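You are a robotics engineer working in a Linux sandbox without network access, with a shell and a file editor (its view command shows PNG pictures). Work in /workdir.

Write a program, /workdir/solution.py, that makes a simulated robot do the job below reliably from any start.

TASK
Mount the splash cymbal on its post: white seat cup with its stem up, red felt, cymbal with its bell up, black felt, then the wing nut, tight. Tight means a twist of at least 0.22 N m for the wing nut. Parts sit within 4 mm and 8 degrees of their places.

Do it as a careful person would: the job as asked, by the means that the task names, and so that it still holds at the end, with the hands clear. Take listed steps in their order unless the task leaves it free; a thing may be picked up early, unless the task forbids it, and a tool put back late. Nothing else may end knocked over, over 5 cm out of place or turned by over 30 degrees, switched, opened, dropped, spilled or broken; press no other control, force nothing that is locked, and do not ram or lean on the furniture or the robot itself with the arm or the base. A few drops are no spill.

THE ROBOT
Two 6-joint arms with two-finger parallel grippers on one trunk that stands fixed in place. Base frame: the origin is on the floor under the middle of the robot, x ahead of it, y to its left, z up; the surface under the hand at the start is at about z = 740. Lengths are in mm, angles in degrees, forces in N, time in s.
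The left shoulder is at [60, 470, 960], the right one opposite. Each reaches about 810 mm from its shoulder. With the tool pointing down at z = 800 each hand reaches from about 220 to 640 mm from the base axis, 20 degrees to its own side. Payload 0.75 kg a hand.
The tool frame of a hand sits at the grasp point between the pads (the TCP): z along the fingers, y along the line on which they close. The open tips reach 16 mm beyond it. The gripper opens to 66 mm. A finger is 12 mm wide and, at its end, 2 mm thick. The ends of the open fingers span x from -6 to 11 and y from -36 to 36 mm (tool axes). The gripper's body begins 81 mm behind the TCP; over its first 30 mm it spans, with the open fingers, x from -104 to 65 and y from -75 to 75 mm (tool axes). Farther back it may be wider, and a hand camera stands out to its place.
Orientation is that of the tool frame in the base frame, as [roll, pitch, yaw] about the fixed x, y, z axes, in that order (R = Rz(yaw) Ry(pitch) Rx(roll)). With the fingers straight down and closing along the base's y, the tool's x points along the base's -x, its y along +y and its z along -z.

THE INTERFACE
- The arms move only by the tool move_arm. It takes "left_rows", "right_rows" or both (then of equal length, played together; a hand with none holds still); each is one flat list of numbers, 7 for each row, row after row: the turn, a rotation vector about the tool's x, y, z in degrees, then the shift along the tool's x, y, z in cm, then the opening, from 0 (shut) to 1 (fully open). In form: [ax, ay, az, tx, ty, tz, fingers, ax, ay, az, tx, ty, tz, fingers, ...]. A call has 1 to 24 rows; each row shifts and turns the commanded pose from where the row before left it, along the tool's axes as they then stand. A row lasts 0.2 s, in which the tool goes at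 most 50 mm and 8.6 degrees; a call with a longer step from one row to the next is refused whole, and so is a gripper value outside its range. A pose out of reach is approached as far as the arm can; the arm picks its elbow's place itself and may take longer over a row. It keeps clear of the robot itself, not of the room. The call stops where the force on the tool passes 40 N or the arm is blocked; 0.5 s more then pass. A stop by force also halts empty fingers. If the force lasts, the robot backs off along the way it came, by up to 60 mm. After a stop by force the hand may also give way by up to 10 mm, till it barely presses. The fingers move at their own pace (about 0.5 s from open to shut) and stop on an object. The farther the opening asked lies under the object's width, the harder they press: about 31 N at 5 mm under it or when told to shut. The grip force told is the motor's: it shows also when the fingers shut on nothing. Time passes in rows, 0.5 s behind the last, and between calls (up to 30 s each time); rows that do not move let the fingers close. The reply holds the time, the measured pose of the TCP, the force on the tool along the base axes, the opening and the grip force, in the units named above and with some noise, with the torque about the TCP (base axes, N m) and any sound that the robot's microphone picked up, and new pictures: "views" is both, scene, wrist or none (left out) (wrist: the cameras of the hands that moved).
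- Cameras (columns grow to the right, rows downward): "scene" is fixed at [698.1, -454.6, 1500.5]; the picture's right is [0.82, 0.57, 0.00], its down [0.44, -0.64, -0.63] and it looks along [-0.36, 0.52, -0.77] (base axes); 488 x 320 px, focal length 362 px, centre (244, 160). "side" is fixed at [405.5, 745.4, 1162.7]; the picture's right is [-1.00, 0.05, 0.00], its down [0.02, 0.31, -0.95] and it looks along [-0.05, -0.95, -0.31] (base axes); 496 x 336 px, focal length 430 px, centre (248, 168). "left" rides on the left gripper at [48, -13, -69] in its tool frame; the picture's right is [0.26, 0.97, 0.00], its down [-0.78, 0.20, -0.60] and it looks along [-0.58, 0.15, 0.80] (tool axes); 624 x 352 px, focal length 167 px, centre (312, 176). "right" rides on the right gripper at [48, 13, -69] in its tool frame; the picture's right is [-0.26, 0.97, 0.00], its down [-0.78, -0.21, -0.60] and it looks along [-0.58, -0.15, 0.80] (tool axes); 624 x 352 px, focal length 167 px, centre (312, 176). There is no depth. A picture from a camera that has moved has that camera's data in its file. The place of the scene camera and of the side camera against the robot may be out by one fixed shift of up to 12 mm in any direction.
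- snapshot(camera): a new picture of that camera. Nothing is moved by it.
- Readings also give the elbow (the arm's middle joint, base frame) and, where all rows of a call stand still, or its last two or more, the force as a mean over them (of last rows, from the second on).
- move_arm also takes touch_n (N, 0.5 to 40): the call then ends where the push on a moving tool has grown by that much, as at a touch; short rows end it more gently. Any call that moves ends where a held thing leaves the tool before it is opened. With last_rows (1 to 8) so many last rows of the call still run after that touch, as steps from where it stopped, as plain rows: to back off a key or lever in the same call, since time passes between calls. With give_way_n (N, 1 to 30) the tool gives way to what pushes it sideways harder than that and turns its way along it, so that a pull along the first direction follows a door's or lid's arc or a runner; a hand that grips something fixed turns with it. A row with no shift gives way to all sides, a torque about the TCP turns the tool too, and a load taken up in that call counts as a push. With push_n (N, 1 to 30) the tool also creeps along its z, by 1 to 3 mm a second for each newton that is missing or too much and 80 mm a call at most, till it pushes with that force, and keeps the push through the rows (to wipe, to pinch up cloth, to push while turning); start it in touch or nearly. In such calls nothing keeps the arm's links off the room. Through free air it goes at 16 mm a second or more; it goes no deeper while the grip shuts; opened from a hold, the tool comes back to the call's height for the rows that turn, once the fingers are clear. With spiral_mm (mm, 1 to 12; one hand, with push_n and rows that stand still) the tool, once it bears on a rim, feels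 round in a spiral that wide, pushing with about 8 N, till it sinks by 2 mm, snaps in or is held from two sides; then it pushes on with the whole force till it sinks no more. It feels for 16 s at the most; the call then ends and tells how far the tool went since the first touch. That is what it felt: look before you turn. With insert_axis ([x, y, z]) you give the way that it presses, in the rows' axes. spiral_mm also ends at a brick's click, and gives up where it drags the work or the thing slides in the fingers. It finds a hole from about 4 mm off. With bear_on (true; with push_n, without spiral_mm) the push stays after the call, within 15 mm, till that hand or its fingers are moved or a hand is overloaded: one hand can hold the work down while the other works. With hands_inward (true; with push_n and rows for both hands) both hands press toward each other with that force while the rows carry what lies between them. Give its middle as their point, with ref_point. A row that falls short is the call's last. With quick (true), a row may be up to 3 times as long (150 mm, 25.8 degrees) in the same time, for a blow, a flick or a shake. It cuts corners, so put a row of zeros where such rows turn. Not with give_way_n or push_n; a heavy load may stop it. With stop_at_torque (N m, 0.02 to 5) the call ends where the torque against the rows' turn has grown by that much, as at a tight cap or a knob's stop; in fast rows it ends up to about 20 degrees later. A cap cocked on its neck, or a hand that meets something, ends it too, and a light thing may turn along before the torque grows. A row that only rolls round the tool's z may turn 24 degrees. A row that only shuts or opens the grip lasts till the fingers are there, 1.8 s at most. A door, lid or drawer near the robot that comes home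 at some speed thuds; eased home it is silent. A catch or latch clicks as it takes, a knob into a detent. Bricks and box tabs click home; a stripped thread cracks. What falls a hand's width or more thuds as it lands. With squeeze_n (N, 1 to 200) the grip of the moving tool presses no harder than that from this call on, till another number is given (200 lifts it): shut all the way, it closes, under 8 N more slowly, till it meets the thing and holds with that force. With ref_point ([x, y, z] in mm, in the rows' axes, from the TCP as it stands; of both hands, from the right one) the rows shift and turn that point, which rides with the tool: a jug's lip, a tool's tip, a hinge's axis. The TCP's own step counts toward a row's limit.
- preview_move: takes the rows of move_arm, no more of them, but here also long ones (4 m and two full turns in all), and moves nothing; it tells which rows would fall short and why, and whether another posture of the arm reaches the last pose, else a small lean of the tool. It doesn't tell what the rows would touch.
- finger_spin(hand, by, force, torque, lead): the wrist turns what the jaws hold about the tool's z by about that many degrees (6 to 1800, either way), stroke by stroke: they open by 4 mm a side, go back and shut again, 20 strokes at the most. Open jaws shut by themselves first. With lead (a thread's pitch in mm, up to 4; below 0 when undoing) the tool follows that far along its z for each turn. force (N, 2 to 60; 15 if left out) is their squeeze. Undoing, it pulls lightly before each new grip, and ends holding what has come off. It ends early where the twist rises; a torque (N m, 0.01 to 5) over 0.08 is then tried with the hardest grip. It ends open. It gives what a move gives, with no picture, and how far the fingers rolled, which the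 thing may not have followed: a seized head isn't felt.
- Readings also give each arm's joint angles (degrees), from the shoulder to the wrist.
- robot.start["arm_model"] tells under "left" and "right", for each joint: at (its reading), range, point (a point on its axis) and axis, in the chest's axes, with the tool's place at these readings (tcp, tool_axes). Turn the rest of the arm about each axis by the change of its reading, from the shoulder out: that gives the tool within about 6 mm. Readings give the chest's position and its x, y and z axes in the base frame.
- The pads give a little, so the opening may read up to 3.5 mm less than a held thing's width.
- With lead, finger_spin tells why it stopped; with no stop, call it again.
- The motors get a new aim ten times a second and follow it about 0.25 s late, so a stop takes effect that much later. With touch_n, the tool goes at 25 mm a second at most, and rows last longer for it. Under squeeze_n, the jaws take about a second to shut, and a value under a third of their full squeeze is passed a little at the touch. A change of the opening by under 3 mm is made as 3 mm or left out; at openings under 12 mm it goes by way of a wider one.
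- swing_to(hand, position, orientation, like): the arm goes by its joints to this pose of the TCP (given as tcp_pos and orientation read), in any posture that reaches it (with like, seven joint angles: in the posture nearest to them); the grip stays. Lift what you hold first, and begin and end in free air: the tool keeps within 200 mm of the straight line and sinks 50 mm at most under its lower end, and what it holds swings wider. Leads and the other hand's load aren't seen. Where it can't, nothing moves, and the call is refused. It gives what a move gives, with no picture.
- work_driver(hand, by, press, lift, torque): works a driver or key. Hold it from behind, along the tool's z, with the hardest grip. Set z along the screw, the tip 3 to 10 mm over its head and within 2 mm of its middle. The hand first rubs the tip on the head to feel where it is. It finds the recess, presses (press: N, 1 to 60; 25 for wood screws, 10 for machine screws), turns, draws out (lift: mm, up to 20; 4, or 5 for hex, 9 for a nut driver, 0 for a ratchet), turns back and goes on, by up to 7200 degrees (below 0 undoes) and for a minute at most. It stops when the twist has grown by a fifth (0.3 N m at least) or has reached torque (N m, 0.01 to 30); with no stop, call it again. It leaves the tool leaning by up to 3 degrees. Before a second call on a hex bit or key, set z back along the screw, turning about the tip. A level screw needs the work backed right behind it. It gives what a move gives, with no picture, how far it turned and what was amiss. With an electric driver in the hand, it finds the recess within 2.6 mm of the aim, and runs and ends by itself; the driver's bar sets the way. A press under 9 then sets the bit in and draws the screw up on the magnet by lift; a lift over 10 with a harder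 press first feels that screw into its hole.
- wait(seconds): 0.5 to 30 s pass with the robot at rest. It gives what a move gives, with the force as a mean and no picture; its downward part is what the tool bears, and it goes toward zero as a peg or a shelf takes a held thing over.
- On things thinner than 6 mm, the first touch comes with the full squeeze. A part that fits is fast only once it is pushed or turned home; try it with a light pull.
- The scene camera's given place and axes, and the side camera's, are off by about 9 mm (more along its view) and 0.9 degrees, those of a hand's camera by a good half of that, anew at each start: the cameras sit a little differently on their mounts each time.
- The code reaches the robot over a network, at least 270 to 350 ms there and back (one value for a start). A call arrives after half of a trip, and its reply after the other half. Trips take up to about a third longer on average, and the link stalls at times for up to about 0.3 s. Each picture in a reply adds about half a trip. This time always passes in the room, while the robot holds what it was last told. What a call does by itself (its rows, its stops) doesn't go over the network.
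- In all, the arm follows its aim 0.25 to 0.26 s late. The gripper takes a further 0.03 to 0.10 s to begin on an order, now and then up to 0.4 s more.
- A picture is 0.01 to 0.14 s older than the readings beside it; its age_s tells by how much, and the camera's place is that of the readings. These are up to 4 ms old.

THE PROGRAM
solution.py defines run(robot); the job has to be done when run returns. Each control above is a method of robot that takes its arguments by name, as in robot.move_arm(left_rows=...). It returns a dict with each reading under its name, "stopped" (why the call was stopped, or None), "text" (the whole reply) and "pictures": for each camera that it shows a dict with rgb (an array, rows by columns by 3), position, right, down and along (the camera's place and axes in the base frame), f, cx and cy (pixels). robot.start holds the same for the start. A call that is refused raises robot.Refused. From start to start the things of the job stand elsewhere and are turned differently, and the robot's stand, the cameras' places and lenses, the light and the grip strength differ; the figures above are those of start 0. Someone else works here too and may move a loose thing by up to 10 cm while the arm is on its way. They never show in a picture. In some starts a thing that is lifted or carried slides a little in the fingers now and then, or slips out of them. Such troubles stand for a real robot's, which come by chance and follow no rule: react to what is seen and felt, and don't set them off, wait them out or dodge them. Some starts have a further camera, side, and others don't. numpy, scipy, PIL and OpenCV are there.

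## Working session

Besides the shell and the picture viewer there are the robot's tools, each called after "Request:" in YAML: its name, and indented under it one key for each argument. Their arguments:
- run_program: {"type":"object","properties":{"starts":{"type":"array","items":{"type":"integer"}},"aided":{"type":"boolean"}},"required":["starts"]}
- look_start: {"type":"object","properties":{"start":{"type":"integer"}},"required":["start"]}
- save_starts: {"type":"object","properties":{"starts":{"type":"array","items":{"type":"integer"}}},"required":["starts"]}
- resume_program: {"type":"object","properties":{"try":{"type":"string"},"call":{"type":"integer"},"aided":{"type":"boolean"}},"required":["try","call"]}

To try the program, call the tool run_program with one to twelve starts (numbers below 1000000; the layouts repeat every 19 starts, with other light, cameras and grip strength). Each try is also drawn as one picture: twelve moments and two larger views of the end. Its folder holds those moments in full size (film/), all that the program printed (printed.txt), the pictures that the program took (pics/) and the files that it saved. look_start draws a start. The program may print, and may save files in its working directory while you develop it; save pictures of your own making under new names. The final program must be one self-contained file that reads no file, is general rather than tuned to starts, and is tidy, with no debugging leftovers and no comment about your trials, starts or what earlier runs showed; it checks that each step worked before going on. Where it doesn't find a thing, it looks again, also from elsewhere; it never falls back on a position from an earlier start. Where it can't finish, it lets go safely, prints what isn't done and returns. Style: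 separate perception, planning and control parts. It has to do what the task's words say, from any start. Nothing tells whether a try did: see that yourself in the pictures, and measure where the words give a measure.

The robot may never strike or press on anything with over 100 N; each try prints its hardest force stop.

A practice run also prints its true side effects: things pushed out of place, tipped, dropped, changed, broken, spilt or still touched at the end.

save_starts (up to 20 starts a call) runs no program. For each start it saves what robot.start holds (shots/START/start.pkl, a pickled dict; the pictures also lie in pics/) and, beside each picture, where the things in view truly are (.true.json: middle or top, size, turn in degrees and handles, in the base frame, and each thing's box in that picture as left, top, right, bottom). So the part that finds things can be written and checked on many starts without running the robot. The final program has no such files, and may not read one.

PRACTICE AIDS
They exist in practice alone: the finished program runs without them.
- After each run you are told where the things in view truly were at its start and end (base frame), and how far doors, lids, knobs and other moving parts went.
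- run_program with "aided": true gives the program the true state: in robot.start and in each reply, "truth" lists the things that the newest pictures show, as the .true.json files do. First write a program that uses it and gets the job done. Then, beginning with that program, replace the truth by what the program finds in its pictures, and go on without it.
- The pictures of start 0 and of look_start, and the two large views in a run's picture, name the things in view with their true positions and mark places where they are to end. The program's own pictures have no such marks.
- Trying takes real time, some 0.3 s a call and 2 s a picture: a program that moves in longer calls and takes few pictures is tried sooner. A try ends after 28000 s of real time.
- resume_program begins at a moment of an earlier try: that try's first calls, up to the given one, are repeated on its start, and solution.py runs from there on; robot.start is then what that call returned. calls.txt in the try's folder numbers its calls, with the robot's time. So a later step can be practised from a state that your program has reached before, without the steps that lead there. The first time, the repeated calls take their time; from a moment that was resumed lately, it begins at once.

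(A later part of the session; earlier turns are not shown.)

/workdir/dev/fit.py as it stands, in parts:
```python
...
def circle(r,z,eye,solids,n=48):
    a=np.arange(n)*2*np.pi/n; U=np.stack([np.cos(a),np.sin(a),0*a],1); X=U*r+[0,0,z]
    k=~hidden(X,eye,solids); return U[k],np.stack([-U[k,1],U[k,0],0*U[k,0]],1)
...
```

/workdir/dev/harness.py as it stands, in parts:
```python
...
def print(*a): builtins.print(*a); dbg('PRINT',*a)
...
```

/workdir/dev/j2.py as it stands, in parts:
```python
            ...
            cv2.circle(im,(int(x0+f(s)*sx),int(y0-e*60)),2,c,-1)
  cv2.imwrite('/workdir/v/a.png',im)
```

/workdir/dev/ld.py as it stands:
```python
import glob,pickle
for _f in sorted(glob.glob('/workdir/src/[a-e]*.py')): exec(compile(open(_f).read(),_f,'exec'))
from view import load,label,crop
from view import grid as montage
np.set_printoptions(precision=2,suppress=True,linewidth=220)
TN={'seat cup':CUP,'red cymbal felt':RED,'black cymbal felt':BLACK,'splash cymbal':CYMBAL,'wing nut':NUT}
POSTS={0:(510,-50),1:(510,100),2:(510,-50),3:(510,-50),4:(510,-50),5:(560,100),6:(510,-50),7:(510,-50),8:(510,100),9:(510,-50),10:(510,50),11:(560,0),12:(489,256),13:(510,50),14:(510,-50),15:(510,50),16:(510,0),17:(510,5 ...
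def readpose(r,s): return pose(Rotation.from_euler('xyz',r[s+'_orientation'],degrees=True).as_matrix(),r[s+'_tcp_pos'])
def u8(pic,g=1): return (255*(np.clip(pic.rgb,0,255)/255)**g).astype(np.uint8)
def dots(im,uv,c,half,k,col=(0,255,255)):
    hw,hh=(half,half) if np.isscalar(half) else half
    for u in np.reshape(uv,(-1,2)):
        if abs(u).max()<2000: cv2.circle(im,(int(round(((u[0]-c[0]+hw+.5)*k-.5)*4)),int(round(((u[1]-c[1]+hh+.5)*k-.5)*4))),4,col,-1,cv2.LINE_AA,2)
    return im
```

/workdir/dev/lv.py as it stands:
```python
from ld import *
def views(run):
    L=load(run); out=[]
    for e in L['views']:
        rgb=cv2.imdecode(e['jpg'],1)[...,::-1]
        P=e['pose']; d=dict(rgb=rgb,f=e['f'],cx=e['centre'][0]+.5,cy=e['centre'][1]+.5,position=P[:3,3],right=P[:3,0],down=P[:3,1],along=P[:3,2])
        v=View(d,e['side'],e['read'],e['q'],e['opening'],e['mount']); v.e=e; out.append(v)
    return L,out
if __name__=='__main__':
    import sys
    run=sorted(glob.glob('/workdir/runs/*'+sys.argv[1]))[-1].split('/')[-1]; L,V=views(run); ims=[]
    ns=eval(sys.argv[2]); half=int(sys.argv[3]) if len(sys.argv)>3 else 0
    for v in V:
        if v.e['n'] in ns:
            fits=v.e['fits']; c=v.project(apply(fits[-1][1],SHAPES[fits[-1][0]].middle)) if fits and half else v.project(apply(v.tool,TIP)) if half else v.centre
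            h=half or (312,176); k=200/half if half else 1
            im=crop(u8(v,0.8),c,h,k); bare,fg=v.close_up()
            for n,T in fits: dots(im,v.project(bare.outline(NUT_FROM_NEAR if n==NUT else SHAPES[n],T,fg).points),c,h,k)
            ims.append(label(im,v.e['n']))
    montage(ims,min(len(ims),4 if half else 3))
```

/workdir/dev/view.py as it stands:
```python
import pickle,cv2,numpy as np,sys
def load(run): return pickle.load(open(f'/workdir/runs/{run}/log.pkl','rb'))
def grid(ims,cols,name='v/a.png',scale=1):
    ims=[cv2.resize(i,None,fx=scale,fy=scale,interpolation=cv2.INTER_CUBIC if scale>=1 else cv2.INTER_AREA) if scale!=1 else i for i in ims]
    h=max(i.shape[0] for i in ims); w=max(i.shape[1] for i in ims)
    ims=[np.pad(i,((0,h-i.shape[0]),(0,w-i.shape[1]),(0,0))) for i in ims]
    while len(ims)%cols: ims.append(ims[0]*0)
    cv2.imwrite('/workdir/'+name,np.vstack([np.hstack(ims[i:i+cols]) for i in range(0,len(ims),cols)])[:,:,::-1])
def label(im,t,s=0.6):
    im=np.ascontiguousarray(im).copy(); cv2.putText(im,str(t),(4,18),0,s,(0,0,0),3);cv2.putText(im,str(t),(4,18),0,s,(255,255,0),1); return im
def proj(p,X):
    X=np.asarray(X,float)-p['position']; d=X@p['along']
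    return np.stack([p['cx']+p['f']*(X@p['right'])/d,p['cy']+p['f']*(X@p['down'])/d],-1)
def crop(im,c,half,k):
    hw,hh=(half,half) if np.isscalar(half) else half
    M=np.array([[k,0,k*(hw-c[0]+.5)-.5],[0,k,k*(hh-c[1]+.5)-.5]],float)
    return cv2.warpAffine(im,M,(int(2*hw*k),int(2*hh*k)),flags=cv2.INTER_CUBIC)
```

View /workdir/runs/058_start80/film.png

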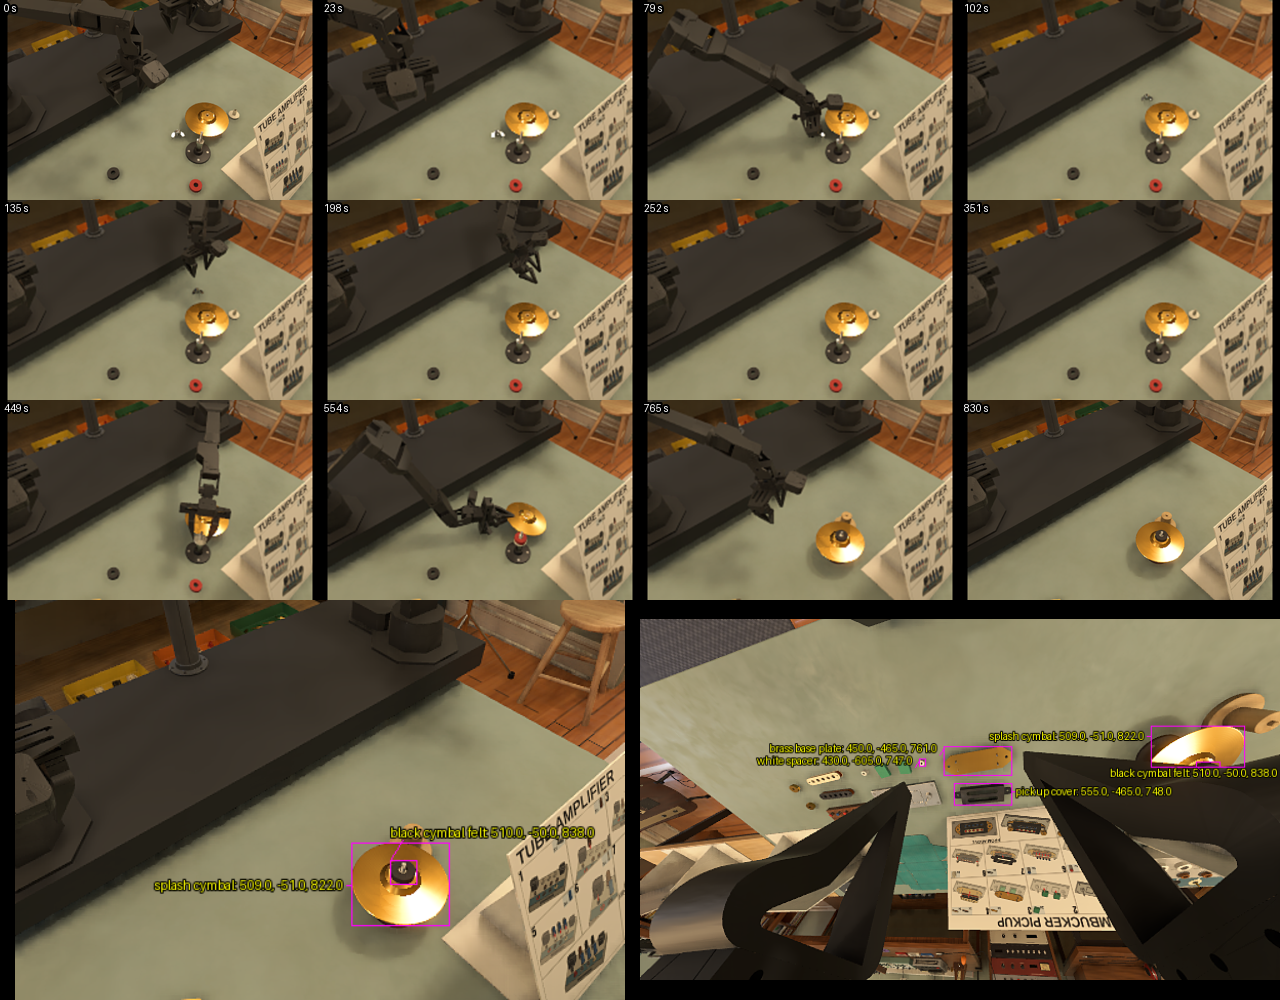

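```bash
cd /workdir; export OMP_NUM_THREADS=1; grep -E "^#(8[2-9]|9[0-2]) " runs/058_start80/dev.txt | cut -c1-330; cat dev/harness.py | head -120
```

```text
#82   look l [328. 136. 802.] corr [ 0.1  0.  -0.1] Y
#82   hand wing nut 0.60 d [-2.8  1.1  1.5  2.9  0.6  0.6] [312.7 146.9 790.8] y53 t91 true [315 148 792] y53 t90 z41 op 46.0
#83   route 3
#84 REFUSED swing_to it found no way there; nothing moved
#85 REFUSED swing_to it found no way there; nothing moved
#85 REFUSED swing_to it found no way there; nothing moved
#87   ! swing_to stopped (left hand): the held thing left the tool; the commanded pose is now the measured  heard: thud stopped (left hand): the held thing left the tool; the commanded pose is now the measured one
#87 PRINT wing nut: stopped (left hand): the held thing left the tool; the commanded pose is now the measured one; trying again
#88   grip 0.0
#91   route 3


# ---- dev harness
import pickle, builtins, traceback, os, zlib, base64
np.set_printoptions(precision=1,suppress=True,linewidth=220)
_f=open('dev.txt','w'); _S={}
def dbg(*a): builtins.print(f"#{_S['r'].n}",*a,file=_f,flush=True)
def print(*a): builtins.print(*a); dbg('PRINT',*a)
TN={'seat cup':CUP,'red cymbal felt':RED,'black cymbal felt':BLACK,'splash cymbal':CYMBAL,'wing nut':NUT}
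VIEWS=[]; SAGS=[]; CHECK={}; RESUME=None
class Spy:
    def __init__(s,robot): s.r=robot; s.start=robot.start; s.Refused=robot.Refused; s.n=0; s.t=0; s.truth={}; s.calls=[]; s._tr(robot.start)
    def _tr(s,r):
        for t in r.get('truth') or []: s.truth[TN.get(t['name'],t['name'])]=dict(t,n=s.n)
    def __getattr__(s,name):
        def f(**k):
            try: r=getattr(s.r,name)(**k)
            except s.Refused as e: dbg('REFUSED',name,str(e)[:200]); raise
            s.n+=1; s.t=r.get('t',s.t); s._tr(r); s.last=r
            s.calls.append((name,k,{a:b for a,b in r.items() if a!='pictures'}))
            extra=[l[:150] for l in r.get('text','').split('\n') if l and not l.startswith(('left_','right_','t:','chest','picture','left joints','right joints','stops so far','stopped in'))]
            if name!='snapshot' and (extra or r.get('stopped')): dbg('  !',name,(r.get('stopped') or '')[:90],*extra)
            return r
        return f
def tru(name):
    t=_S['r'].truth.get(name)
    return '' if t is None or t['n']!=_S['r'].n else f"true {np.array(t['centre']).astype(int)} y{t['yaw']:.0f} t{t['tilt']:.0f} z{t['foot_top_z'][0]-TABLE:.0f}"
def dp(name,T): return f"{apply(T,SHAPES[name].middle)} y{heading_of(T[:3,0]):.0f} t{angle_between(T[:3,2],Z):.0f}"
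def hook(owner,name,after=None,before=None):
    old=getattr(owner,name) if owner else globals()[name]
    def new(*a,**k):
        if before: before(*a,**k)
        r=old(*a,**k)
        if after: after(r,*a,**k)
        return r
    setattr(owner,name,new) if owner else globals().__setitem__(name,new)
def _pack(e):
    v=e.pop('v',None)
    if v: e.update(side=v.side,read=v.read,q=v.q,opening=v.opening,mount=v.mount,pose=v.pose,f=v.f,centre=v.centre,jpg=cv2.imencode('.jpg',v.rgb.astype(np.uint8)[...,::-1],[cv2.IMWRITE_JPEG_QUALITY,97,cv2.IMWRITE_JPEG_SAMPLING_FACTOR,cv2.IMWRITE_JPEG_SAMPLING_FACTOR_444])[1])
def _view(v,arm):
    if VIEWS and len(VIEWS)>12: _pack(VIEWS[-1])
    VIEWS.append(dict(n=_S['r'].n,v=v,fits=[],truth=dict(_S['r'].truth)))
hook(Arm,'photograph',_view)
def _obs(there,W,v):
    e=[e for e in VIEWS if e.get('v') is v][0]; e.update(things={n:W.place(n) for n in W.attitudes},there=dict(there),on=set(W.on_post))
    dbg('  look',v.side[0],v.tool[:3,3].round(),'corr',gap(_S['T0'],v.tool)[3:],''.join({CYMBAL:'y'}.get(k,k[0] if k!=CUP else 'c').upper() if x else {CYMBAL:'y'}.get(k,k[0] if k!=CUP else 'c') for k,x in there.items()))
hook(World,'observe',_obs,lambda W,v:_S.update(T0=W.aim(v).tool))
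def _fit(name,T): VIEWS[-1]['fits'].append((name,T))
hook(World,'find',lambda r,W,n,*a,**k: dbg('find',n,r and dp(n,W.place(n)),tru(n)))
hook(None,'rest_match',lambda r,p,n,*a: _S.__setitem__('sc',_S.get('sc',[])+[r and round(float(r.score),2)]))
hook(World,'match',lambda r,W,n,*a: (dbg('match',n,_S['sc'],r and dp(n,r.pose),tru(n)),r and _fit(n,r.pose)),lambda *a:_S.update(sc=[]))
hook(None,'fit_in_hand',lambda r,v,sh,E,o: (lambda n:(dbg('  hand',n,f'{r[1]:.2f}','d',gap(inv(v.tool)@E,inv(v.tool)@r[0]),dp(n,r[0]),tru(n),'op',v.opening),_fit(n,r[0])))(_S['j'].load.name))
hook(None,'fit_cymbal',lambda r,v,E,o: (dbg('  cymbal',f'{r[1]:.2f}','d',gap(E,r[0]),dp(CYMBAL,r[0]),tru(CYMBAL)),_fit(CYMBAL,r[0])))
hook(None,'find_on_post',lambda r,n,v,s,o: (dbg('  onpost',n,r and f'{r.score:.2f} {gap(s,r.pose)[3:]} y{heading_of(r.pose[:3,0]):.0f} t{angle_between(r.pose[:3,2],Z):.0f}',tru(n)),r and _fit(n,r.pose)))
def _plan(m,name,*a):
    T=m.start@m.grasp.hand; G=m.goal@m.grasp.hand
    dbg('PLAN',name,m.grasp.side,f"{m.cost:.0f} w{m.grasp.width} t{angle_between(T[:3,2],-Z):.0f} h{heading_of(T[:3,2]):.0f} at {m.start[:2,3]} ->",'post' if m.mounts else (m.goal[:2,3],'up' if upright(m.goal) else 'lie'),f"t{angle_between(G[:3,2],-Z):.0f} h{heading_of(G[:3,2]):.0f}")
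hook(None,'plan_part',_plan)
hook(None,'plan_cymbal',lambda g,*a: dbg('PLAN cymbal',g.side,g.roll,g.taking,g.placing,round(g.cost))); hook(None,'plan_forks',lambda g,*a: dbg('PLAN forks',[(f.side,f.tilt,round(f.heading)) for f in g]))
def _line(r,a,goal,pace=12,free=True):
    m=gap(goal,a.pose)
    if not free or norm(m[3:])>4: dbg('  move',a.side[0],'' if free else 'contact',a.pose[:3,3],'miss',m,'F',np.array(_S['r'].last[a.side+'_contact_force']))
hook(Arm,'line',_line)
hook(Arm,'roll',lambda r,a,ang,pace=20,**k: (k or ang==2) and 'rolls' in _S and _S['rolls'].append(f"{_S['fork'].roll(a.pose):.0f}:{a.twist:.2f}{'' if r else '!'}"))
hook(Job,'stroke',lambda r,j,a,f,nut: dbg('  stroke',a.side[0],r,f"from {f.first_roll(nut):.0f}",*_S['rolls'],'off',gap(f.hand(nut,0),a.pose)[3:]),lambda j,a,f,nut:_S.update(fork=f,rolls=[]))
hook(Arm,'settle',lambda r,a,g,*x: norm(_S['m'])>1.5 and dbg('  settle',_S['m'],gap(g,a.pose)[3:]),lambda a,g,*x:_S.update(m=gap(g,a.pose)[3:]))
hook(Arm,'grip',lambda r,a,o,**k: o==0 and dbg('  grip',a.opening))
hook(Arm,'seek',lambda r,a,*x: dbg('  seek',a.pose[:3,3]))
hook(Job,'__init__',lambda r,j,robot:_S.update(j=j))
hook(Room,'route',lambda r,*a: len(r)>1 and dbg('  route',len(r)))
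def _check(j,name,step):
    w=j.world
    if _S['r'].n not in CHECK: dbg('STEP',name,getattr(step,'__name__',''))
    CHECK[_S['r'].n]=pickle.dumps(dict(world={k:v for k,v in vars(w).items() if k!='kinematics'},heights=j.height_map.heights.astype(np.int16),
        arms={s:{k:v for k,v in vars(a).items() if k not in('robot','world','kinematics')} for s,a in j.arms.items()},
        job={k:v for k,v in vars(j).items() if k in('last_at','tight')},reserved=[T for _,T in j.reserved],model=_S['model'],n=_S['r'].n))
hook(Job,'persist',None,_check); hook(None,'plan_forks',None,lambda *a:_check(_S['j'],'turn',None))
def _resume(robot,c):
    robot.n=c['n']; robot.start={'chest position':[0,0,960],'arm_model':c['model']}
    def init(a,r,side,world): a.robot,a.world,a.kinematics=r,world,world.kinematics[side]; a.trim=a.lead=np.zeros(6); vars(a).update(c['arms'][side]); a.target=a.q
    Arm.__init__=init
    def survey(j):
        vars(j.world).update(c['world']); vars(j).update(c['job']); j.reserved=[(Shape(None,[cylinder(45,0,40)]),T) for T in c.get('reserved',[])]; j.height_map.heights=c['heights'].astype(float); j.height_map.carve([],[])
    Job.survey=survey; Job.find_all=lambda j,v:None; cw=Job.clear_way; Job.clear_way=lambda j:(setattr(Job,"clear_way",cw), None if j.world.on_post else cw(j))
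_run=run
def run(robot):
    robot=_S['r']=Spy(robot)
    if RESUME: _resume(robot,pickle.loads(zlib.decompress(base64.b64decode(RESUME))))
    _S['model']=robot.start['arm_model']
    try: _run(robot)
    except Exception: dbg(traceback.format_exc()); builtins.print('CRASH',traceback.format_exc()[-300:])
    finally:
        dbg('END t',robot.t); j=_S['j']
        for e in VIEWS: _pack(e)
        pickle.dump(dict(views=VIEWS,calls=robot.calls,model=_S['model'],state=j.world.state,cov=j.world.covariance,heights=j.height_map.heights,sags=SAGS,check=CHECK),open('log.pkl','wb'))
```

```bash
cd /workdir/dev; export OMP_NUM_THREADS=1; cat > t_sw.py <<'E'
from ld import *
L=load('058_start80')
for i,(n,k,r) in enumerate(L['calls'],1):
    if 82<=i<=89:
        print(i,n,{a:(np.round(b,0).tolist() if a in('position','like','orientation') else '') for a,b in k.items()}, r.get('t'), np.round(r.get('left_tcp_pos',0)), np.round(r.get('left_joint angles',0)), r.get('left_opening'), r.get('left_grip_force'))
E
python t_sw.py; cd ..; for r in runs/05[0-8]*; do grep -H -E "left the tool|slipped|thud" $r/dev.txt | grep -v PRINT | cut -c6-150; done | head -40
```

```text
82 snapshot {'camera': ''} None 0 0 None None
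83 move_arm {'left_rows': '', 'views': ''} 157.9 [321. 145. 918.] [49. 26.  0. 82.  4. 87. 13.] 46.0 14.9
84 swing_to {'hand': '', 'position': [277.0, 201.0, 1040.0], 'like': [49.0, 7.0, 0.0, 87.0, 4.0, 101.0, 14.0], 'orientation': [-179.0, -14.0, 145.0]} 159.4 [ 280.  197. 1027.] [ 49.   9.   0.  86.   4. 100.  14.] 46.0 14.2
85 swing_to {'hand': '', 'position': [524.0, 252.0, 1113.0], 'like': [29.0, -4.0, 0.0, 109.0, -54.0, 13.0, 41.0], 'orientation': [145.0, 63.0, 124.0]} 162.7 [ 528.  249. 1092.] [ 29.  -2.   0. 108. -52.  13.  40.] 45.8 14.4
86 swing_to {'hand': '', 'position': [507.0, 237.0, 1125.0], 'like': [24.0, -6.0, 0.0, 114.0, -68.0, -9.0, 48.0], 'orientation': [130.0, 68.0, 95.0]} 165.0 [ 513.  234. 1106.] [ 25.  -4.   0. 114. -67.  -8.  48.] 45.8 14.3
87 swing_to {'hand': '', 'position': [459.0, 222.0, 1113.0], 'like': [19.0, -9.0, 0.0, 120.0, -82.0, -31.0, 55.0], 'orientation': [128.0, 67.0, 75.0]} 166.7 [ 478.  225. 1104.] [ 21.  -7.   0. 118. -78. -24.  52.] 28.2 0.1
88 move_arm {'left_rows': '', 'views': ''} 168.0 [ 480.  224. 1106.] [ 21.  -7.   0. 118. -78. -24.  53.] 0.0 23.4
89 move_arm {'left_rows': '', 'views': ''} 169.5 [ 480.  224. 1106.] [ 21.  -7.   0. 118. -78. -24.  53.] 64.0 0.1
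050_start0/dev.txt:#325   ! move_arm stopped in row 18 (right hand): the held thing left the tool; the commanded pose is now th
050_start0/dev.txt:#352   ! move_arm stopped in row 12 (right hand): the held thing left the tool; the commanded pose is now th
050_start0/dev.txt:#409   ! move_arm stopped in row 7 (right hand): the held thing left the tool; the commanded pose is now the
050_start0/dev.txt:#411   ! move_arm stopped in row 3 (right hand): the held thing left the tool; the commanded pose is now the
050_start14/dev.txt:#388   ! move_arm stopped in row 4 (right hand): the held thing left the tool; the commanded pose is now the
051_start1/dev.txt:#365   ! move_arm stopped in row 5 (left hand): the held thing left the tool; the commanded pose is now the 
051_start1/dev.txt:#367   ! move_arm stopped in row 7 (left hand): the held thing left the tool; the commanded pose is now the 
051_start1/dev.txt:#369   ! move_arm stopped in row 3 (left hand): the held thing left the tool; the commanded pose is now the 
051_start10/dev.txt:#95   ! swing_to stopped (right hand): the held thing left the tool; the commanded pose is now the measured heard: thud stopp
051_start10/dev.txt:#289   ! move_arm stopped in row 17 (left hand): the held thing left the tool; the commanded pose is now the
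051_start10/dev.txt:#303   ! move_arm stopped in row 14 (left hand): the held thing left the tool; the commanded pose is now the
051_start10/dev.txt:#317   ! move_arm stopped in row 17 (left hand): the held thing left the tool; the commanded pose is now the
051_start10/dev.txt:#331   ! move_arm stopped in row 12 (left hand): the held thing left the tool; the commanded pose is now the
051_start10/dev.txt:#345   ! move_arm stopped in row 18 (left hand): the held thing left the tool; the commanded pose is now the
051_start3/dev.txt:#251   ! move_arm stopped in row 15 (right hand): the held thing left the tool; the commanded pose is now th
051_start3/dev.txt:#266   ! move_arm stopped in row 11 (right hand): the held thing left the tool; the commanded pose is now th
051_start3/dev.txt:#281   ! move_arm stopped in row 13 (right hand): the held thing left the tool; the commanded pose is now th
051_start3/dev.txt:#296   ! move_arm stopped in row 5 (right hand): the held thing left the tool; the commanded pose is now the
051_start3/dev.txt:#311   ! move_arm stopped in row 12 (right hand): the held thing left the tool; the commanded pose is now th
051_start3/dev.txt:#339   ! move_arm stopped in row 3 (right hand): the held thing left the tool; the commanded pose is now the
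051_start3/dev.txt:#353   ! move_arm stopped in row 7 (right hand): the held thing left the tool; the commanded pose is now the
051_start3/dev.txt:#380   ! move_arm stopped in row 4 (right hand): the held thing left the tool; the commanded pose is now the
051_start3/dev.txt:#404   ! move_arm stopped in row 16 (right hand): the held thing left the tool; the commanded pose is now th
051_start3/dev.txt:#430   ! move_arm stopped in row 4 (right hand): the held thing left the tool; the commanded pose is now the
051_start4/dev.txt:#323   ! move_arm stopped in row 13 (right hand): the held thing left the tool; the commanded pose is now th
051_start4/dev.txt:#388   ! move_arm stopped in row 9 (right hand): the held thing left the tool; the commanded pose is now the
051_start4/dev.txt:#406   ! move_arm stopped in row 3 (right hand): the held thing left the tool; the commanded pose is now the
051_start4/dev.txt:#416   ! move_arm stopped in row 5 (right hand): the held thing left the tool; the commanded pose is now the
051_start4/dev.txt:#418   ! move_arm stopped in row 3 (right hand): the held thing left the tool; the commanded pose is now the
051_start5/dev.txt:#388   ! move_arm stopped in row 19 (left hand): the held thing left the tool; the commanded pose is now the
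051_start5/dev.txt:#402   ! move_arm stopped in row 8 (left hand): the held thing left the tool; the commanded pose is now the 
051_start5/dev.txt:#432   ! move_arm stopped in row 1 (left hand): the held thing left the tool; the commanded pose is now the 
051_start6/dev.txt:#269   ! move_arm stopped in row 15 (right hand): the held thing left the tool; the commanded pose is now th
051_start6/dev.txt:#297   ! move_arm stopped in row 18 (right hand): the held thing left the tool; the commanded pose is now th
051_start6/dev.txt:#310   ! move_arm stopped in row 18 (right hand): the held thing left the tool; the commanded pose is now th
051_start6/dev.txt:#323   ! move_arm stopped in row 8 (right hand): the held thing left the tool; the commanded pose is now the
051_start6/dev.txt:#338   ! move_arm stopped in row 19 (right hand): the held thing left the tool; the commanded pose is now th
051_start6/dev.txt:#365   ! move_arm stopped in row 15 (right hand): the held thing left the tool; the commanded pose is now th
051_start6/dev.txt:#407   ! move_arm stopped in row 3 (right hand): the held thing left the tool; the commanded pose is now the
051_start6/dev.txt:#420   ! move_arm stopped in row 8 (right hand): the held thing left the tool; the commanded pose is now thegrep: runs/055_start63/dev.txt: No such file or directory
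```

```bash
cd /workdir/dev; export OMP_NUM_THREADS=1; cat > t_hi.py <<'E'
from ld import *
import os,re
for d in sorted(glob.glob('/workdir/runs/05[0-8]*')):
    if not os.path.exists(d+'/log.pkl'): continue
    run=os.path.basename(d); L=load(run); hi=[]; drops=[]; tl=0; tprev=0
    for i,(n,k,r) in enumerate(L['calls'],1):
        if 't' not in r or 'left_opening' not in r: continue
        for s in ('left','right'):
            if n=='swing_to' and k['hand']==s and r[s+'_grip_force']>2.5 and 4<r[s+'_opening']<50: hi.append(int(r[s+'_tcp_pos'][2]))
            if 'thud' in r.get('text','') and (k.get('hand')==s or s+'_rows' in k): drops.append((i,n,np.round(r[s+'_tcp_pos']).astype(int).tolist()))
    print(run,len(hi),[h for h in hi if h>960],drops)
E
python t_hi.py; cd ..; grep -h "PRINT" runs/05[0-8]*/dev.txt | sed 's/^#[0-9]* //' | cut -c1-90 | sort | uniq -c | sort -rn
```

```text
050_start0 8 [] []
050_start14 6 [] []
050_start18 12 [972, 964, 962] []
051_start1 9 [968, 963] []
051_start10 8 [] [(95, 'swing_to', [487, -12, 902])]
051_start2 0 [] []
051_start3 11 [964, 965] []
051_start4 7 [] []
051_start5 10 [] []
051_start6 9 [] []
052_start2 6 [] []
052_start57 7 [] []
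052_start58 13 [966, 962] []
052_start60 11 [] []
052_start61 12 [] []
052_start62 13 [] []
053_start13 0 [] []
054_start63 13 [] [(81, 'move_arm', [368, -259, 884])]
054_start64 8 [] []
054_start65 8 [] []
054_start66 13 [969] []
054_start67 8 [] []
054_start68 0 [] []
054_start69 8 [969, 970] []
054_start70 7 [] []
056_start63 39 [] [(440, 'move_arm', [431, -256, 858]), (621, 'move_arm', [379, -281, 908])]
057_start65 6 [] []
057_start68 13 [] [(156, 'move_arm', [299, -206, 860])]
057_start71 12 [] []
057_start72 9 [] []
057_start73 9 [] []
057_start74 6 [] []
057_start75 10 [971] []
058_start65 11 [968] []
058_start76 7 [] []
058_start77 10 [966, 961] []
058_start78 7 [] []
058_start79 10 [964] []
058_start80 8 [1026, 1092, 1106] [(87, 'swing_to', [478, 225, 1104])]
058_start81 8 [] []
058_start82 18 [979, 1002, 974] []
     21 PRINT wing nut: it is no longer where it was; trying again
     12 PRINT cymbal: it is no longer where it was; trying again
     11 PRINT wing nut: it lies where no hand can take it; trying again
      4 PRINT wing nut: stopped in row 5 (right hand): the held thing left the tool; the commanded
      3 PRINT seat cup: it is no longer where it was; trying again
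      2 PRINT wing nut: stopped in row 4 (left hand): the held thing left the tool; the commanded 
      1 PRINT wing nut: stopped in row 9 (right hand): the held thing left the tool; the commanded
      1 PRINT wing nut: stopped in row 7 (right hand): the held thing left the tool; the commanded
      1 PRINT wing nut: stopped in row 5 (left hand): the held thing left the tool; the commanded 
      1 PRINT wing nut: stopped in row 4 (right hand): the held thing left the tool; the commanded
      1 PRINT wing nut: stopped (left hand): the held thing left the tool; the commanded pose is n
      1 PRINT seat cup: stopped (left hand): the held thing left the tool; the commanded pose is n
      1 PRINT red felt: stopped in row 5 (right hand): the held thing left the tool; the commanded
      1 PRINT red felt: stopped (right hand): the held thing left the tool; the commanded pose is 
      1 PRINT red felt: it is no longer where it was; trying again
      1 PRINT black felt: the grip missed; trying again
      1 PRINT Stopped: the wing nut was not found. Not done: wing nut not mounted, wing nut not ti
      1 PRINT Stopped: the wing nut was not found. Not done: seat cup not mounted, red felt not mo
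      1 PRINT Stopped: the wing nut could not be handled. Not done: seat cup not mounted, red felt
      1 PRINT Stopped: the cymbal could not be handled. Not done: cymbal not mounted, black felt n
      1 PRINT 52! 53:0.40/30 53:0.81/30 53:1.24/30 [ 1.1 -1.8  0.6] [1.2, -0.1, 1.1]
      1 PRINT 52! 52:0.39/30 53:1.00/30 [ 1.2 -1.5  0. ] [-1.0, -2.7, -0.5]
      1 PRINT 52! 52:0.38/30 53:0.65/30 53:1.12/30 [ 1.5 -1.3  1.1] [2.5, 1.7, 4.2]
      1 PRINT 52! 52:0.37/29 52:0.76/30 53:1.23/30 [ 1.1 -1.3  0.1] [2.7, 1.2, 6.3]
      1 PRINT 51! 51:0.50/29 51:0.97/29 [ 1.7 -0.3 -1.1] [1.4, 0.4, 3.0]
      1 PRINT 51! 51:0.31/29 52:0.79/30 52:1.11/30 [ 1.9 -0.9  0.3] [0.9, -0.1, 7.6]
```

```bash
cd /workdir/dev; export OMP_NUM_THREADS=1; cat > t_hm.py <<'E'
from ld import *
ims=[]
for run in ('058_start80','058_start65','058_start81'):
    L=load(run); H=L['heights']
    im=cv2.applyColorMap(np.clip(H/280*255,0,255).astype(np.uint8),cv2.COLORMAP_VIRIDIS)
    im=cv2.resize(im[::-1,::-1],None,fx=3,fy=3,interpolation=cv2.INTER_NEAREST)
    px=lambda x,y:(int((239-(y+720)/6)*3),int((114-(x-120)/6)*3))
    for y in range(-600,601,200): cv2.putText(im,str(y),px(130,y),0,0.4,(255,255,255))
    for x in range(200,801,100): cv2.putText(im,str(x),px(x,715),0,0.4,(0,0,0))
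    if run=='058_start80': cv2.circle(im,px(628,428),5,(0,0,255),2)
    ims.append(im)
cv2.imwrite('/workdir/v/a.png',np.vstack(ims))
E
python t_hm.py; python lv.py 058_start80 "[102,155]"; cp /workdir/v/a.png /workdir/v/b.png; python t_hm.py
```

```text
(no output)
```

View /workdir/v/a.png

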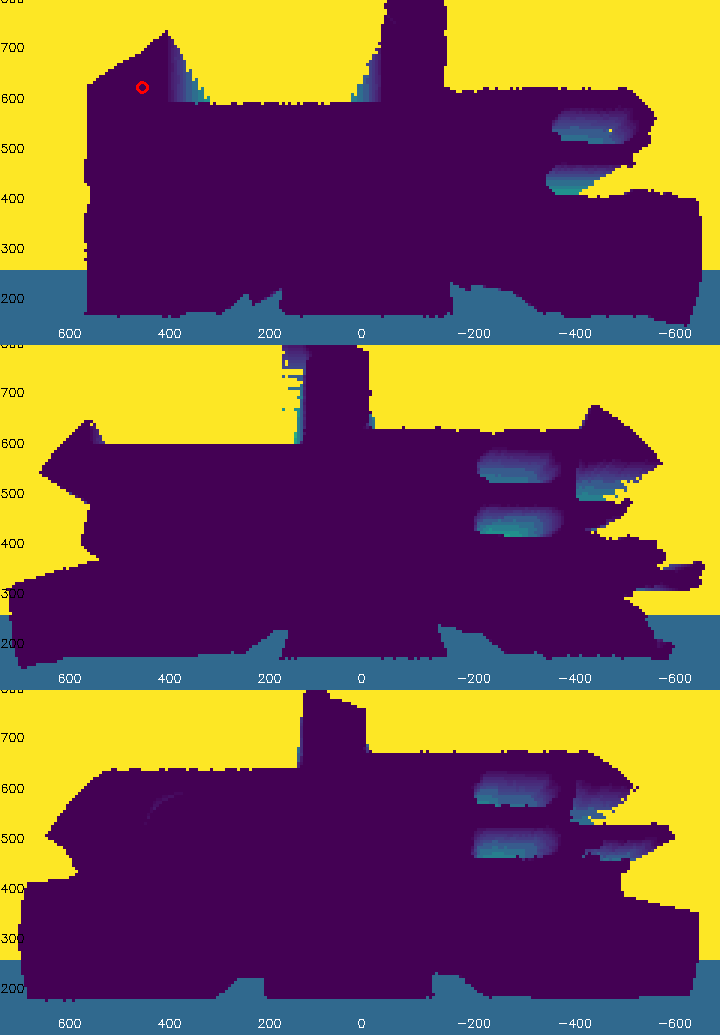

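View /workdir/v/b.png

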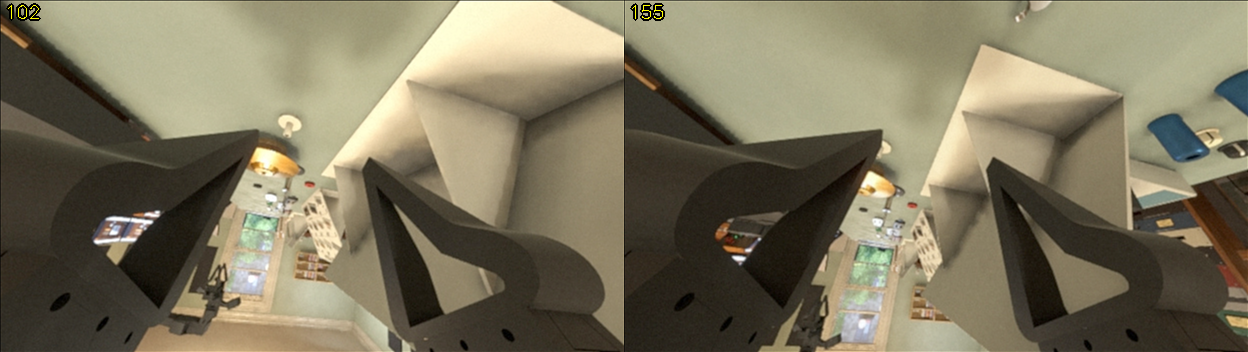

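```bash
cd /workdir; cat src/a_geometry.py src/b1_shapes.py
```

```text
"""Mount a splash cymbal on its post: seat cup, red felt, cymbal, black felt, wing nut.

Parts of this file, in order: geometry, perception, planning, control, the job.
Lengths are in mm and angles in degrees; a pose is a 4 x 4 matrix.
"""
from collections import namedtuple
from contextlib import suppress
from copy import copy
from dataclasses import dataclass
from functools import cached_property
from itertools import product

import cv2
import numpy as np
from scipy.ndimage import distance_transform_edt
from scipy.spatial import ConvexHull
from scipy.spatial.transform import Rotation

# ======================================================================================
# Geometry
# ======================================================================================

X, Y, Z = np.eye(3)
SIDES = ("left", "right")
TABLE = 740.0
FULL_OPENING = 66.0


def norm(v):
    return np.linalg.norm(v, axis=-1)


def unit(v):
    v = np.asarray(v, float)
    return v / (norm(v)[..., None] + 1e-12)


def wrap(angle, period=360.0):
    return (angle + period / 2) % period - period / 2


def rot(vector):
    return cv2.Rodrigues(np.radians(np.asarray(vector, float)))[0]


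def rotvec(R):
    return Rotation.from_matrix(R).as_rotvec(degrees=True)


def pose(R=np.eye(3), p=(0, 0, 0)):
    T = np.eye(4)
    T[:3, :3], T[:3, 3] = R, p
    return T


def shift(p):
    return pose(p=p)


def inv(T):
    return pose(T[:3, :3].T, -T[:3, :3].T @ T[:3, 3])


def apply(T, points):
    return np.asarray(points, float) @ T[:3, :3].T + T[:3, 3]


def turn(vector):
    return pose(rot(vector))


def turn_about(point, vector):
    R = rot(vector)
    return pose(R, point - R @ point)


def nudge(T, step):
    """T turned about its own origin by step[:3] and shifted by step[3:], in the outer axes."""
    return pose(rot(step[:3]) @ T[:3, :3], T[:3, 3] + step[3:])


def gap(T, goal):
    """The step that nudges T to goal."""
    return np.r_[rotvec(goal[:3, :3] @ T[:3, :3].T), goal[:3, 3] - T[:3, 3]]


def between(start, goal, shares):
    """Poses on the straight way from start to goal."""
    step = gap(start, goal)
    return np.array([nudge(start, step * share) for share in shares])


def heading_of(v):
    return np.degrees(np.arctan2(v[1], v[0]))


def direction(heading):
    return rot(Z * heading) @ X


def angle_between(a, b):
    return np.degrees(np.arccos(np.clip(unit(a) @ unit(b), -1, 1)))


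def grid(reach, step, axes):
    """Shifts along the given axes, up to reach either way."""
    steps = np.arange(-np.ceil(reach / step), np.ceil(reach / step) + 1) * step
    return np.stack(np.meshgrid(*[steps] * len(axes)), -1).reshape(-1, len(axes)) @ np.array(axes)


def ring(radius, z=0.0, count=48):
    angles = np.arange(count) * 2 * np.pi / count
    return np.c_[radius * np.cos(angles), radius * np.sin(angles), np.full(count, float(z))]


def along_loop(corners, spacing):
    """Evenly spaced points round a closed polygon, and its direction at each."""
    sides = np.roll(corners, -1, 0) - corners
    ends = np.cumsum(norm(sides))
    count = max(8, int(ends[-1] / spacing))
    at = (np.arange(count) + 0.5) * ends[-1] / count
    side = np.searchsorted(ends, at)
    tangents = unit(sides[side])
    return corners[side] + sides[side] - (ends[side] - at)[:, None] * tangents, tangents


def hand_axes(heading, tilt=0.0, roll=0.0):
    """Fingers down, then raised by tilt toward heading, then rolled about themselves."""
    return rot(Z * heading) @ rot(-Y * tilt) @ np.diag([-1.0, 1.0, -1.0]) @ rot(Z * roll)


def hand_at(point, R, on_tool):
    """The hand's pose with axes R that brings a point of the tool to the given point."""
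    return pose(R, point - R @ on_tool)


class Kinematics:
    """One arm: waist, shoulder, elbow and a spherical wrist, as the robot's model gives them."""

    JOINTS = [0, 1, 3, 4, 5, 6]

    def __init__(self, model, chest):
        pick = lambda key: np.array(model[key], float)[self.JOINTS]
        self.at, self.range = pick("at"), pick("range")
        self.points, self.axes = pick("point") + chest, unit(pick("axis"))
        R = Rotation.from_matrix(np.transpose(model["tool_axes"])).as_matrix()
        self.tool = pose(R, np.add(model["tcp"], chest))
        self.shoulder, elbow, wrist = self.points[[1, 2, 4]]
        self.upper, self.fore = norm(elbow - self.shoulder), norm(wrist - elbow)
        self.wrist_in_tool = apply(inv(self.tool), wrist)
        pitch = np.cross(Z, wrist - self.shoulder)
        self.signs = np.sign((self.axes * [Z, pitch, pitch, wrist - elbow, pitch, R[:, 2]]).sum(1))
        self.zero = self.at - self.signs * self._angles(self.tool, np.sign(self.at[4]))

    def chain(self, q):
        """The tool's pose, and a point and the direction of each joint's axis."""
        T, points, axes = np.eye(4), [], []
        for point, axis, angle in zip(self.points, self.axes, q - self.at):
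            points.append(apply(T, point))
            axes.append(T[:3, :3] @ axis)
            T = T @ turn_about(point, axis * angle)
        return T @ self.tool, np.array(points), np.array(axes)

    def forward(self, q):
        return self.chain(q)[0]

    def gravity(self, q):
        """The torques of the arm's weight about shoulder, elbow, forearm and wrist, in N m."""
        tool, points, axes = self.chain(q)
        centres = [points[1:3].mean(0), 0.7 * points[2] + 0.3 * points[4], 0.3 * points[2] + 0.7 * points[4],
                   apply(tool, [-8, 0, -110])]
        arms = ((centres - points[1:5, None]) * np.cross(axes[1:5], Z)[:, None]).sum(2)
        return np.triu(arms) @ [8, 4, 4, 8] / 1000

    def _wrist(self, T):
        return T[..., :3, :3] @ self.wrist_in_tool + T[..., :3, 3] - self.shoulder

    def slack(self, T):
        """How much farther the wrist could go from the shoulder."""
        return self.upper + self.fore - norm(self._wrist(T))

    def _angles(self, T, bend):
        w = self._wrist(T)
        a, b, d = self.upper, self.fore, np.minimum(norm(w), self.upper + self.fore)
        heading, rise = np.arctan2(w[..., 1], w[..., 0]), np.arctan2(w[..., 2], norm(w[..., :2]))
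        upper = rise + np.arccos(np.clip((a * a + d * d - b * b) / (2 * a * d), -1, 1))
        fore = rise - np.arccos(np.clip((b * b + d * d - a * a) / (2 * b * d), -1, 1))
        along = np.stack([np.cos(heading) * np.cos(fore), np.sin(heading) * np.cos(fore), np.sin(fore)], -1)
        across = unit(np.cross(Z, w))
        M = np.stack([along, across, np.cross(along, across)], -2) @ T[..., :3, :3]
        roll = np.arctan2(bend * M[..., 1, 2], -bend * M[..., 2, 2])
        pitch = bend * np.arccos(np.clip(M[..., 0, 2], -1, 1))
        spin = np.arctan2(bend * M[..., 0, 1], -bend * M[..., 0, 0])
        return np.degrees(np.stack([heading, -upper, upper - fore, roll, pitch, spin], -1))

    def postures(self, T):
        """The joint angles for poses T with the wrist bent either way; they may exceed the joints' range."""
        return wrap(self.zero + self.signs * np.stack([self._angles(T, 1), self._angles(T, -1)]))

    def inverse(self, T, near):
        return min(near + wrap(self.postures(T) - near), key=lambda q: abs(q - near).sum())

    def leeway(self, q, joints=slice(None)):
        """How far the joints are from their ends."""
        return np.minimum(q - self.range[:, 0], self.range[:, 1] - q)[..., joints].min(-1)


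# ======================================================================================
# Perception: the shapes of the things
# ======================================================================================

POST, REST = "post", "cymbal rest"
PARTS = CUP, RED, CYMBAL, BLACK, NUT = "seat cup", "red felt", "cymbal", "black felt", "wing nut"
FELTS = (RED, BLACK)
FELT_WIDTH = 37.4
ROD_TOP = 118.0
HOLE = Z * 19.5
# Heights of the undersides over the table: of the cymbal on its rest, and of the parts on the post.
ON_REST = 44.0
SEATS = {CUP: 70.0, RED: 77.6, CYMBAL: 71.8, BLACK: 92.0, NUT: 103.5}


class Shape:
    """A thing of convex pieces, with its origin in the middle of its underside and z along its hole.

    The outlines of the pieces and the closed lines show as edges; plain pieces only hide things.
    cue names the colour that sets the thing off from the table; without one, edges alone count.
    """

    def __init__(self, cue, pieces, lines=(), plain=()):
        self.cue, self.pieces, self.lines = cue, pieces, list(lines)
        self.solids = [np.unique(ConvexHull(piece).equations.round(3), axis=0) for piece in (*pieces, *plain)]
        self.columns = [(norm(piece[:, :2]).max(), piece[:, 2].max()) for piece in (*pieces, *plain)]
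        self.corners = np.vstack([*pieces, *plain])
        self.radius, self.height = np.max(self.columns, axis=0)
        self.middle = Z * np.vstack(pieces)[:, 2].max() / 2

    def blocks(self, starts, ends):
        """Which of the straight ways from starts to ends pass through the thing."""
        blocked = np.zeros(len(starts), bool)
        for planes in self.solids:
            a, b = (points @ planes[:, :3].T + planes[:, 3] + 0.15 for points in (starts, ends))
            cut = a / np.where(a == b, 1e-9, a - b)
            enter = np.where(a > 0, np.where(b < 0, cut, 2), 0).max(1)
            blocked |= enter < np.where((a <= 0) & (b > 0), cut, 1).min(1)
        return blocked

    def contains(self, points):
        return np.any([(points @ planes[:, :3].T + planes[:, 3] < 0.4).all(1) for planes in self.solids], axis=0)

    def outline(self, eye, up):
        """The edge points seen from the eye, their tangents, and which of them bound the thing.

        Chrome mirrors the table in its sides, so only the edges of its upper faces count.
        """
        sight = unit(self.middle - eye)
        right = unit(np.cross(sight, Z + 0.01 * X))
        loops = []
        for piece in self.pieces:
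            seen = (piece - eye) @ np.c_[right, np.cross(sight, right), sight]
            flat = (500 * seen[:, :2] / np.maximum(seen[:, 2:], 1)).astype(np.float32)
            loops.append(piece[cv2.convexHull(flat, clockwise=True, returnPoints=False)[:, 0]])
        edges = [along_loop(loop, 1.6 + self.radius / 40) for loop in loops + self.lines]
        points, tangents = (np.vstack(part) for part in zip(*edges))
        outer = np.arange(len(points)) < sum(len(edge[0]) for edge in edges[:len(loops)])
        visible = ~self.blocks(points, eye[None])
        if self.cue == "chrome":
            visible &= ~self.contains(points + 3 * up)
        bounding = outer & ~self.blocks(points, 2 * points - eye)
        return points[visible], tangents[visible], bounding[visible]

    def resting(self, tip, roll=0):
        """The thing's pose when it is rolled about its hole and tipped about x, with its middle over the origin."""
        R = rot(X * tip) @ rot(Z * roll)
        return pose(R, np.r_[-(R @ self.middle)[:2], -(self.corners @ R[2]).min()])


def lathe(*profile):
    return np.vstack([ring(radius, z, 120 if radius > 35 else 48) for radius, z in profile])


def cylinder(radius, foot, top):
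    return lathe((radius, foot), (radius, top))


def felt_shape(cue, width=FELT_WIDTH):
    """A felt, pressed to an oval of this width along y."""
    squash = np.array([1, width / FELT_WIDTH, 1])
    return Shape(cue, [cylinder(FELT_WIDTH / 2, 0, 12) * squash], [ring(6.8, z) * squash for z in (0, 12)])


def nut_shape(cue):
    wing = np.array([(10.3, 0, 3), (20, 0, 8.5), (23.5, 0, 20), (22, 0, 24.5), (17, 0, 25), (14.5, 0, 24), (10, 0, 14)])
    faces = [[wing * [side, 1, 1] + Y * y for y in (-2.5, 2.5)] for side in (1, -1)]
    return Shape(cue, [cylinder(10.5, 0, 14), *map(np.vstack, faces)],
                 [*faces[0], *faces[1], *(ring(radius, z) for radius in (4, 10.5) for z in (0, 14))])


SHAPES = {
    POST: Shape("dark", [cylinder(41.9, 0, 4.7)],
                plain=[cylinder(15, 4.7, 21), cylinder(12.5, 21, 69.9), cylinder(4.2, 70, ROD_TOP)]),
    REST: Shape(None, [cylinder(40, 0, 15)], plain=[cylinder(17, 15, 62), cylinder(5, 62, 70)]),
    CUP: Shape("white", [cylinder(20, 0, 7.4), lathe((5.8, 7.4), (5.8, 30.5), (4.8, 32))], [ring(4.1, 32)]),
    RED: felt_shape("red"),
    BLACK: felt_shape("dark"),
    CYMBAL: Shape("gold", [lathe((76, 0), (76, 1), (32, 9.5)), lathe((32, 9.5), (25, 17.5), (20, 19.5))],
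                  [ring(6.7, 19.5)]),
    NUT: nut_shape("chrome"),
}
NUT_FROM_NEAR = nut_shape(None)
# The angle by which a part is tipped when it lies on its side.
TIPPED = {CUP: 121, RED: 90, BLACK: 90, NUT: 90}


def upright(T):
    return T[2, 2] > 0.9


def attitudes(name, fallen):
    """The poses in which a thing may rest with its middle over the table's origin."""
    shape = SHAPES[name]
    turned = lambda angles, *lie: [pose(rot(Z * angle), Z * TABLE) @ shape.resting(*lie) for angle in angles]
    if name == NUT:
        lies = [(90, 0)] + [(90, -20), (90, 20), (126, 0)] * fallen  # on its boss, on one wing too, or on both
        return turned(range(0, 180, 10), 0) + [T for lie in lies for T in turned(range(0, 360, 10), *lie)]
    if name == CYMBAL:
        return [shift(Z * (TABLE + height)) for height in (ON_REST, 0)[:1 + fallen]]
    return turned([0], 0) + (turned(range(0, 360, 12), TIPPED[name]) if fallen and name != POST else [])
```

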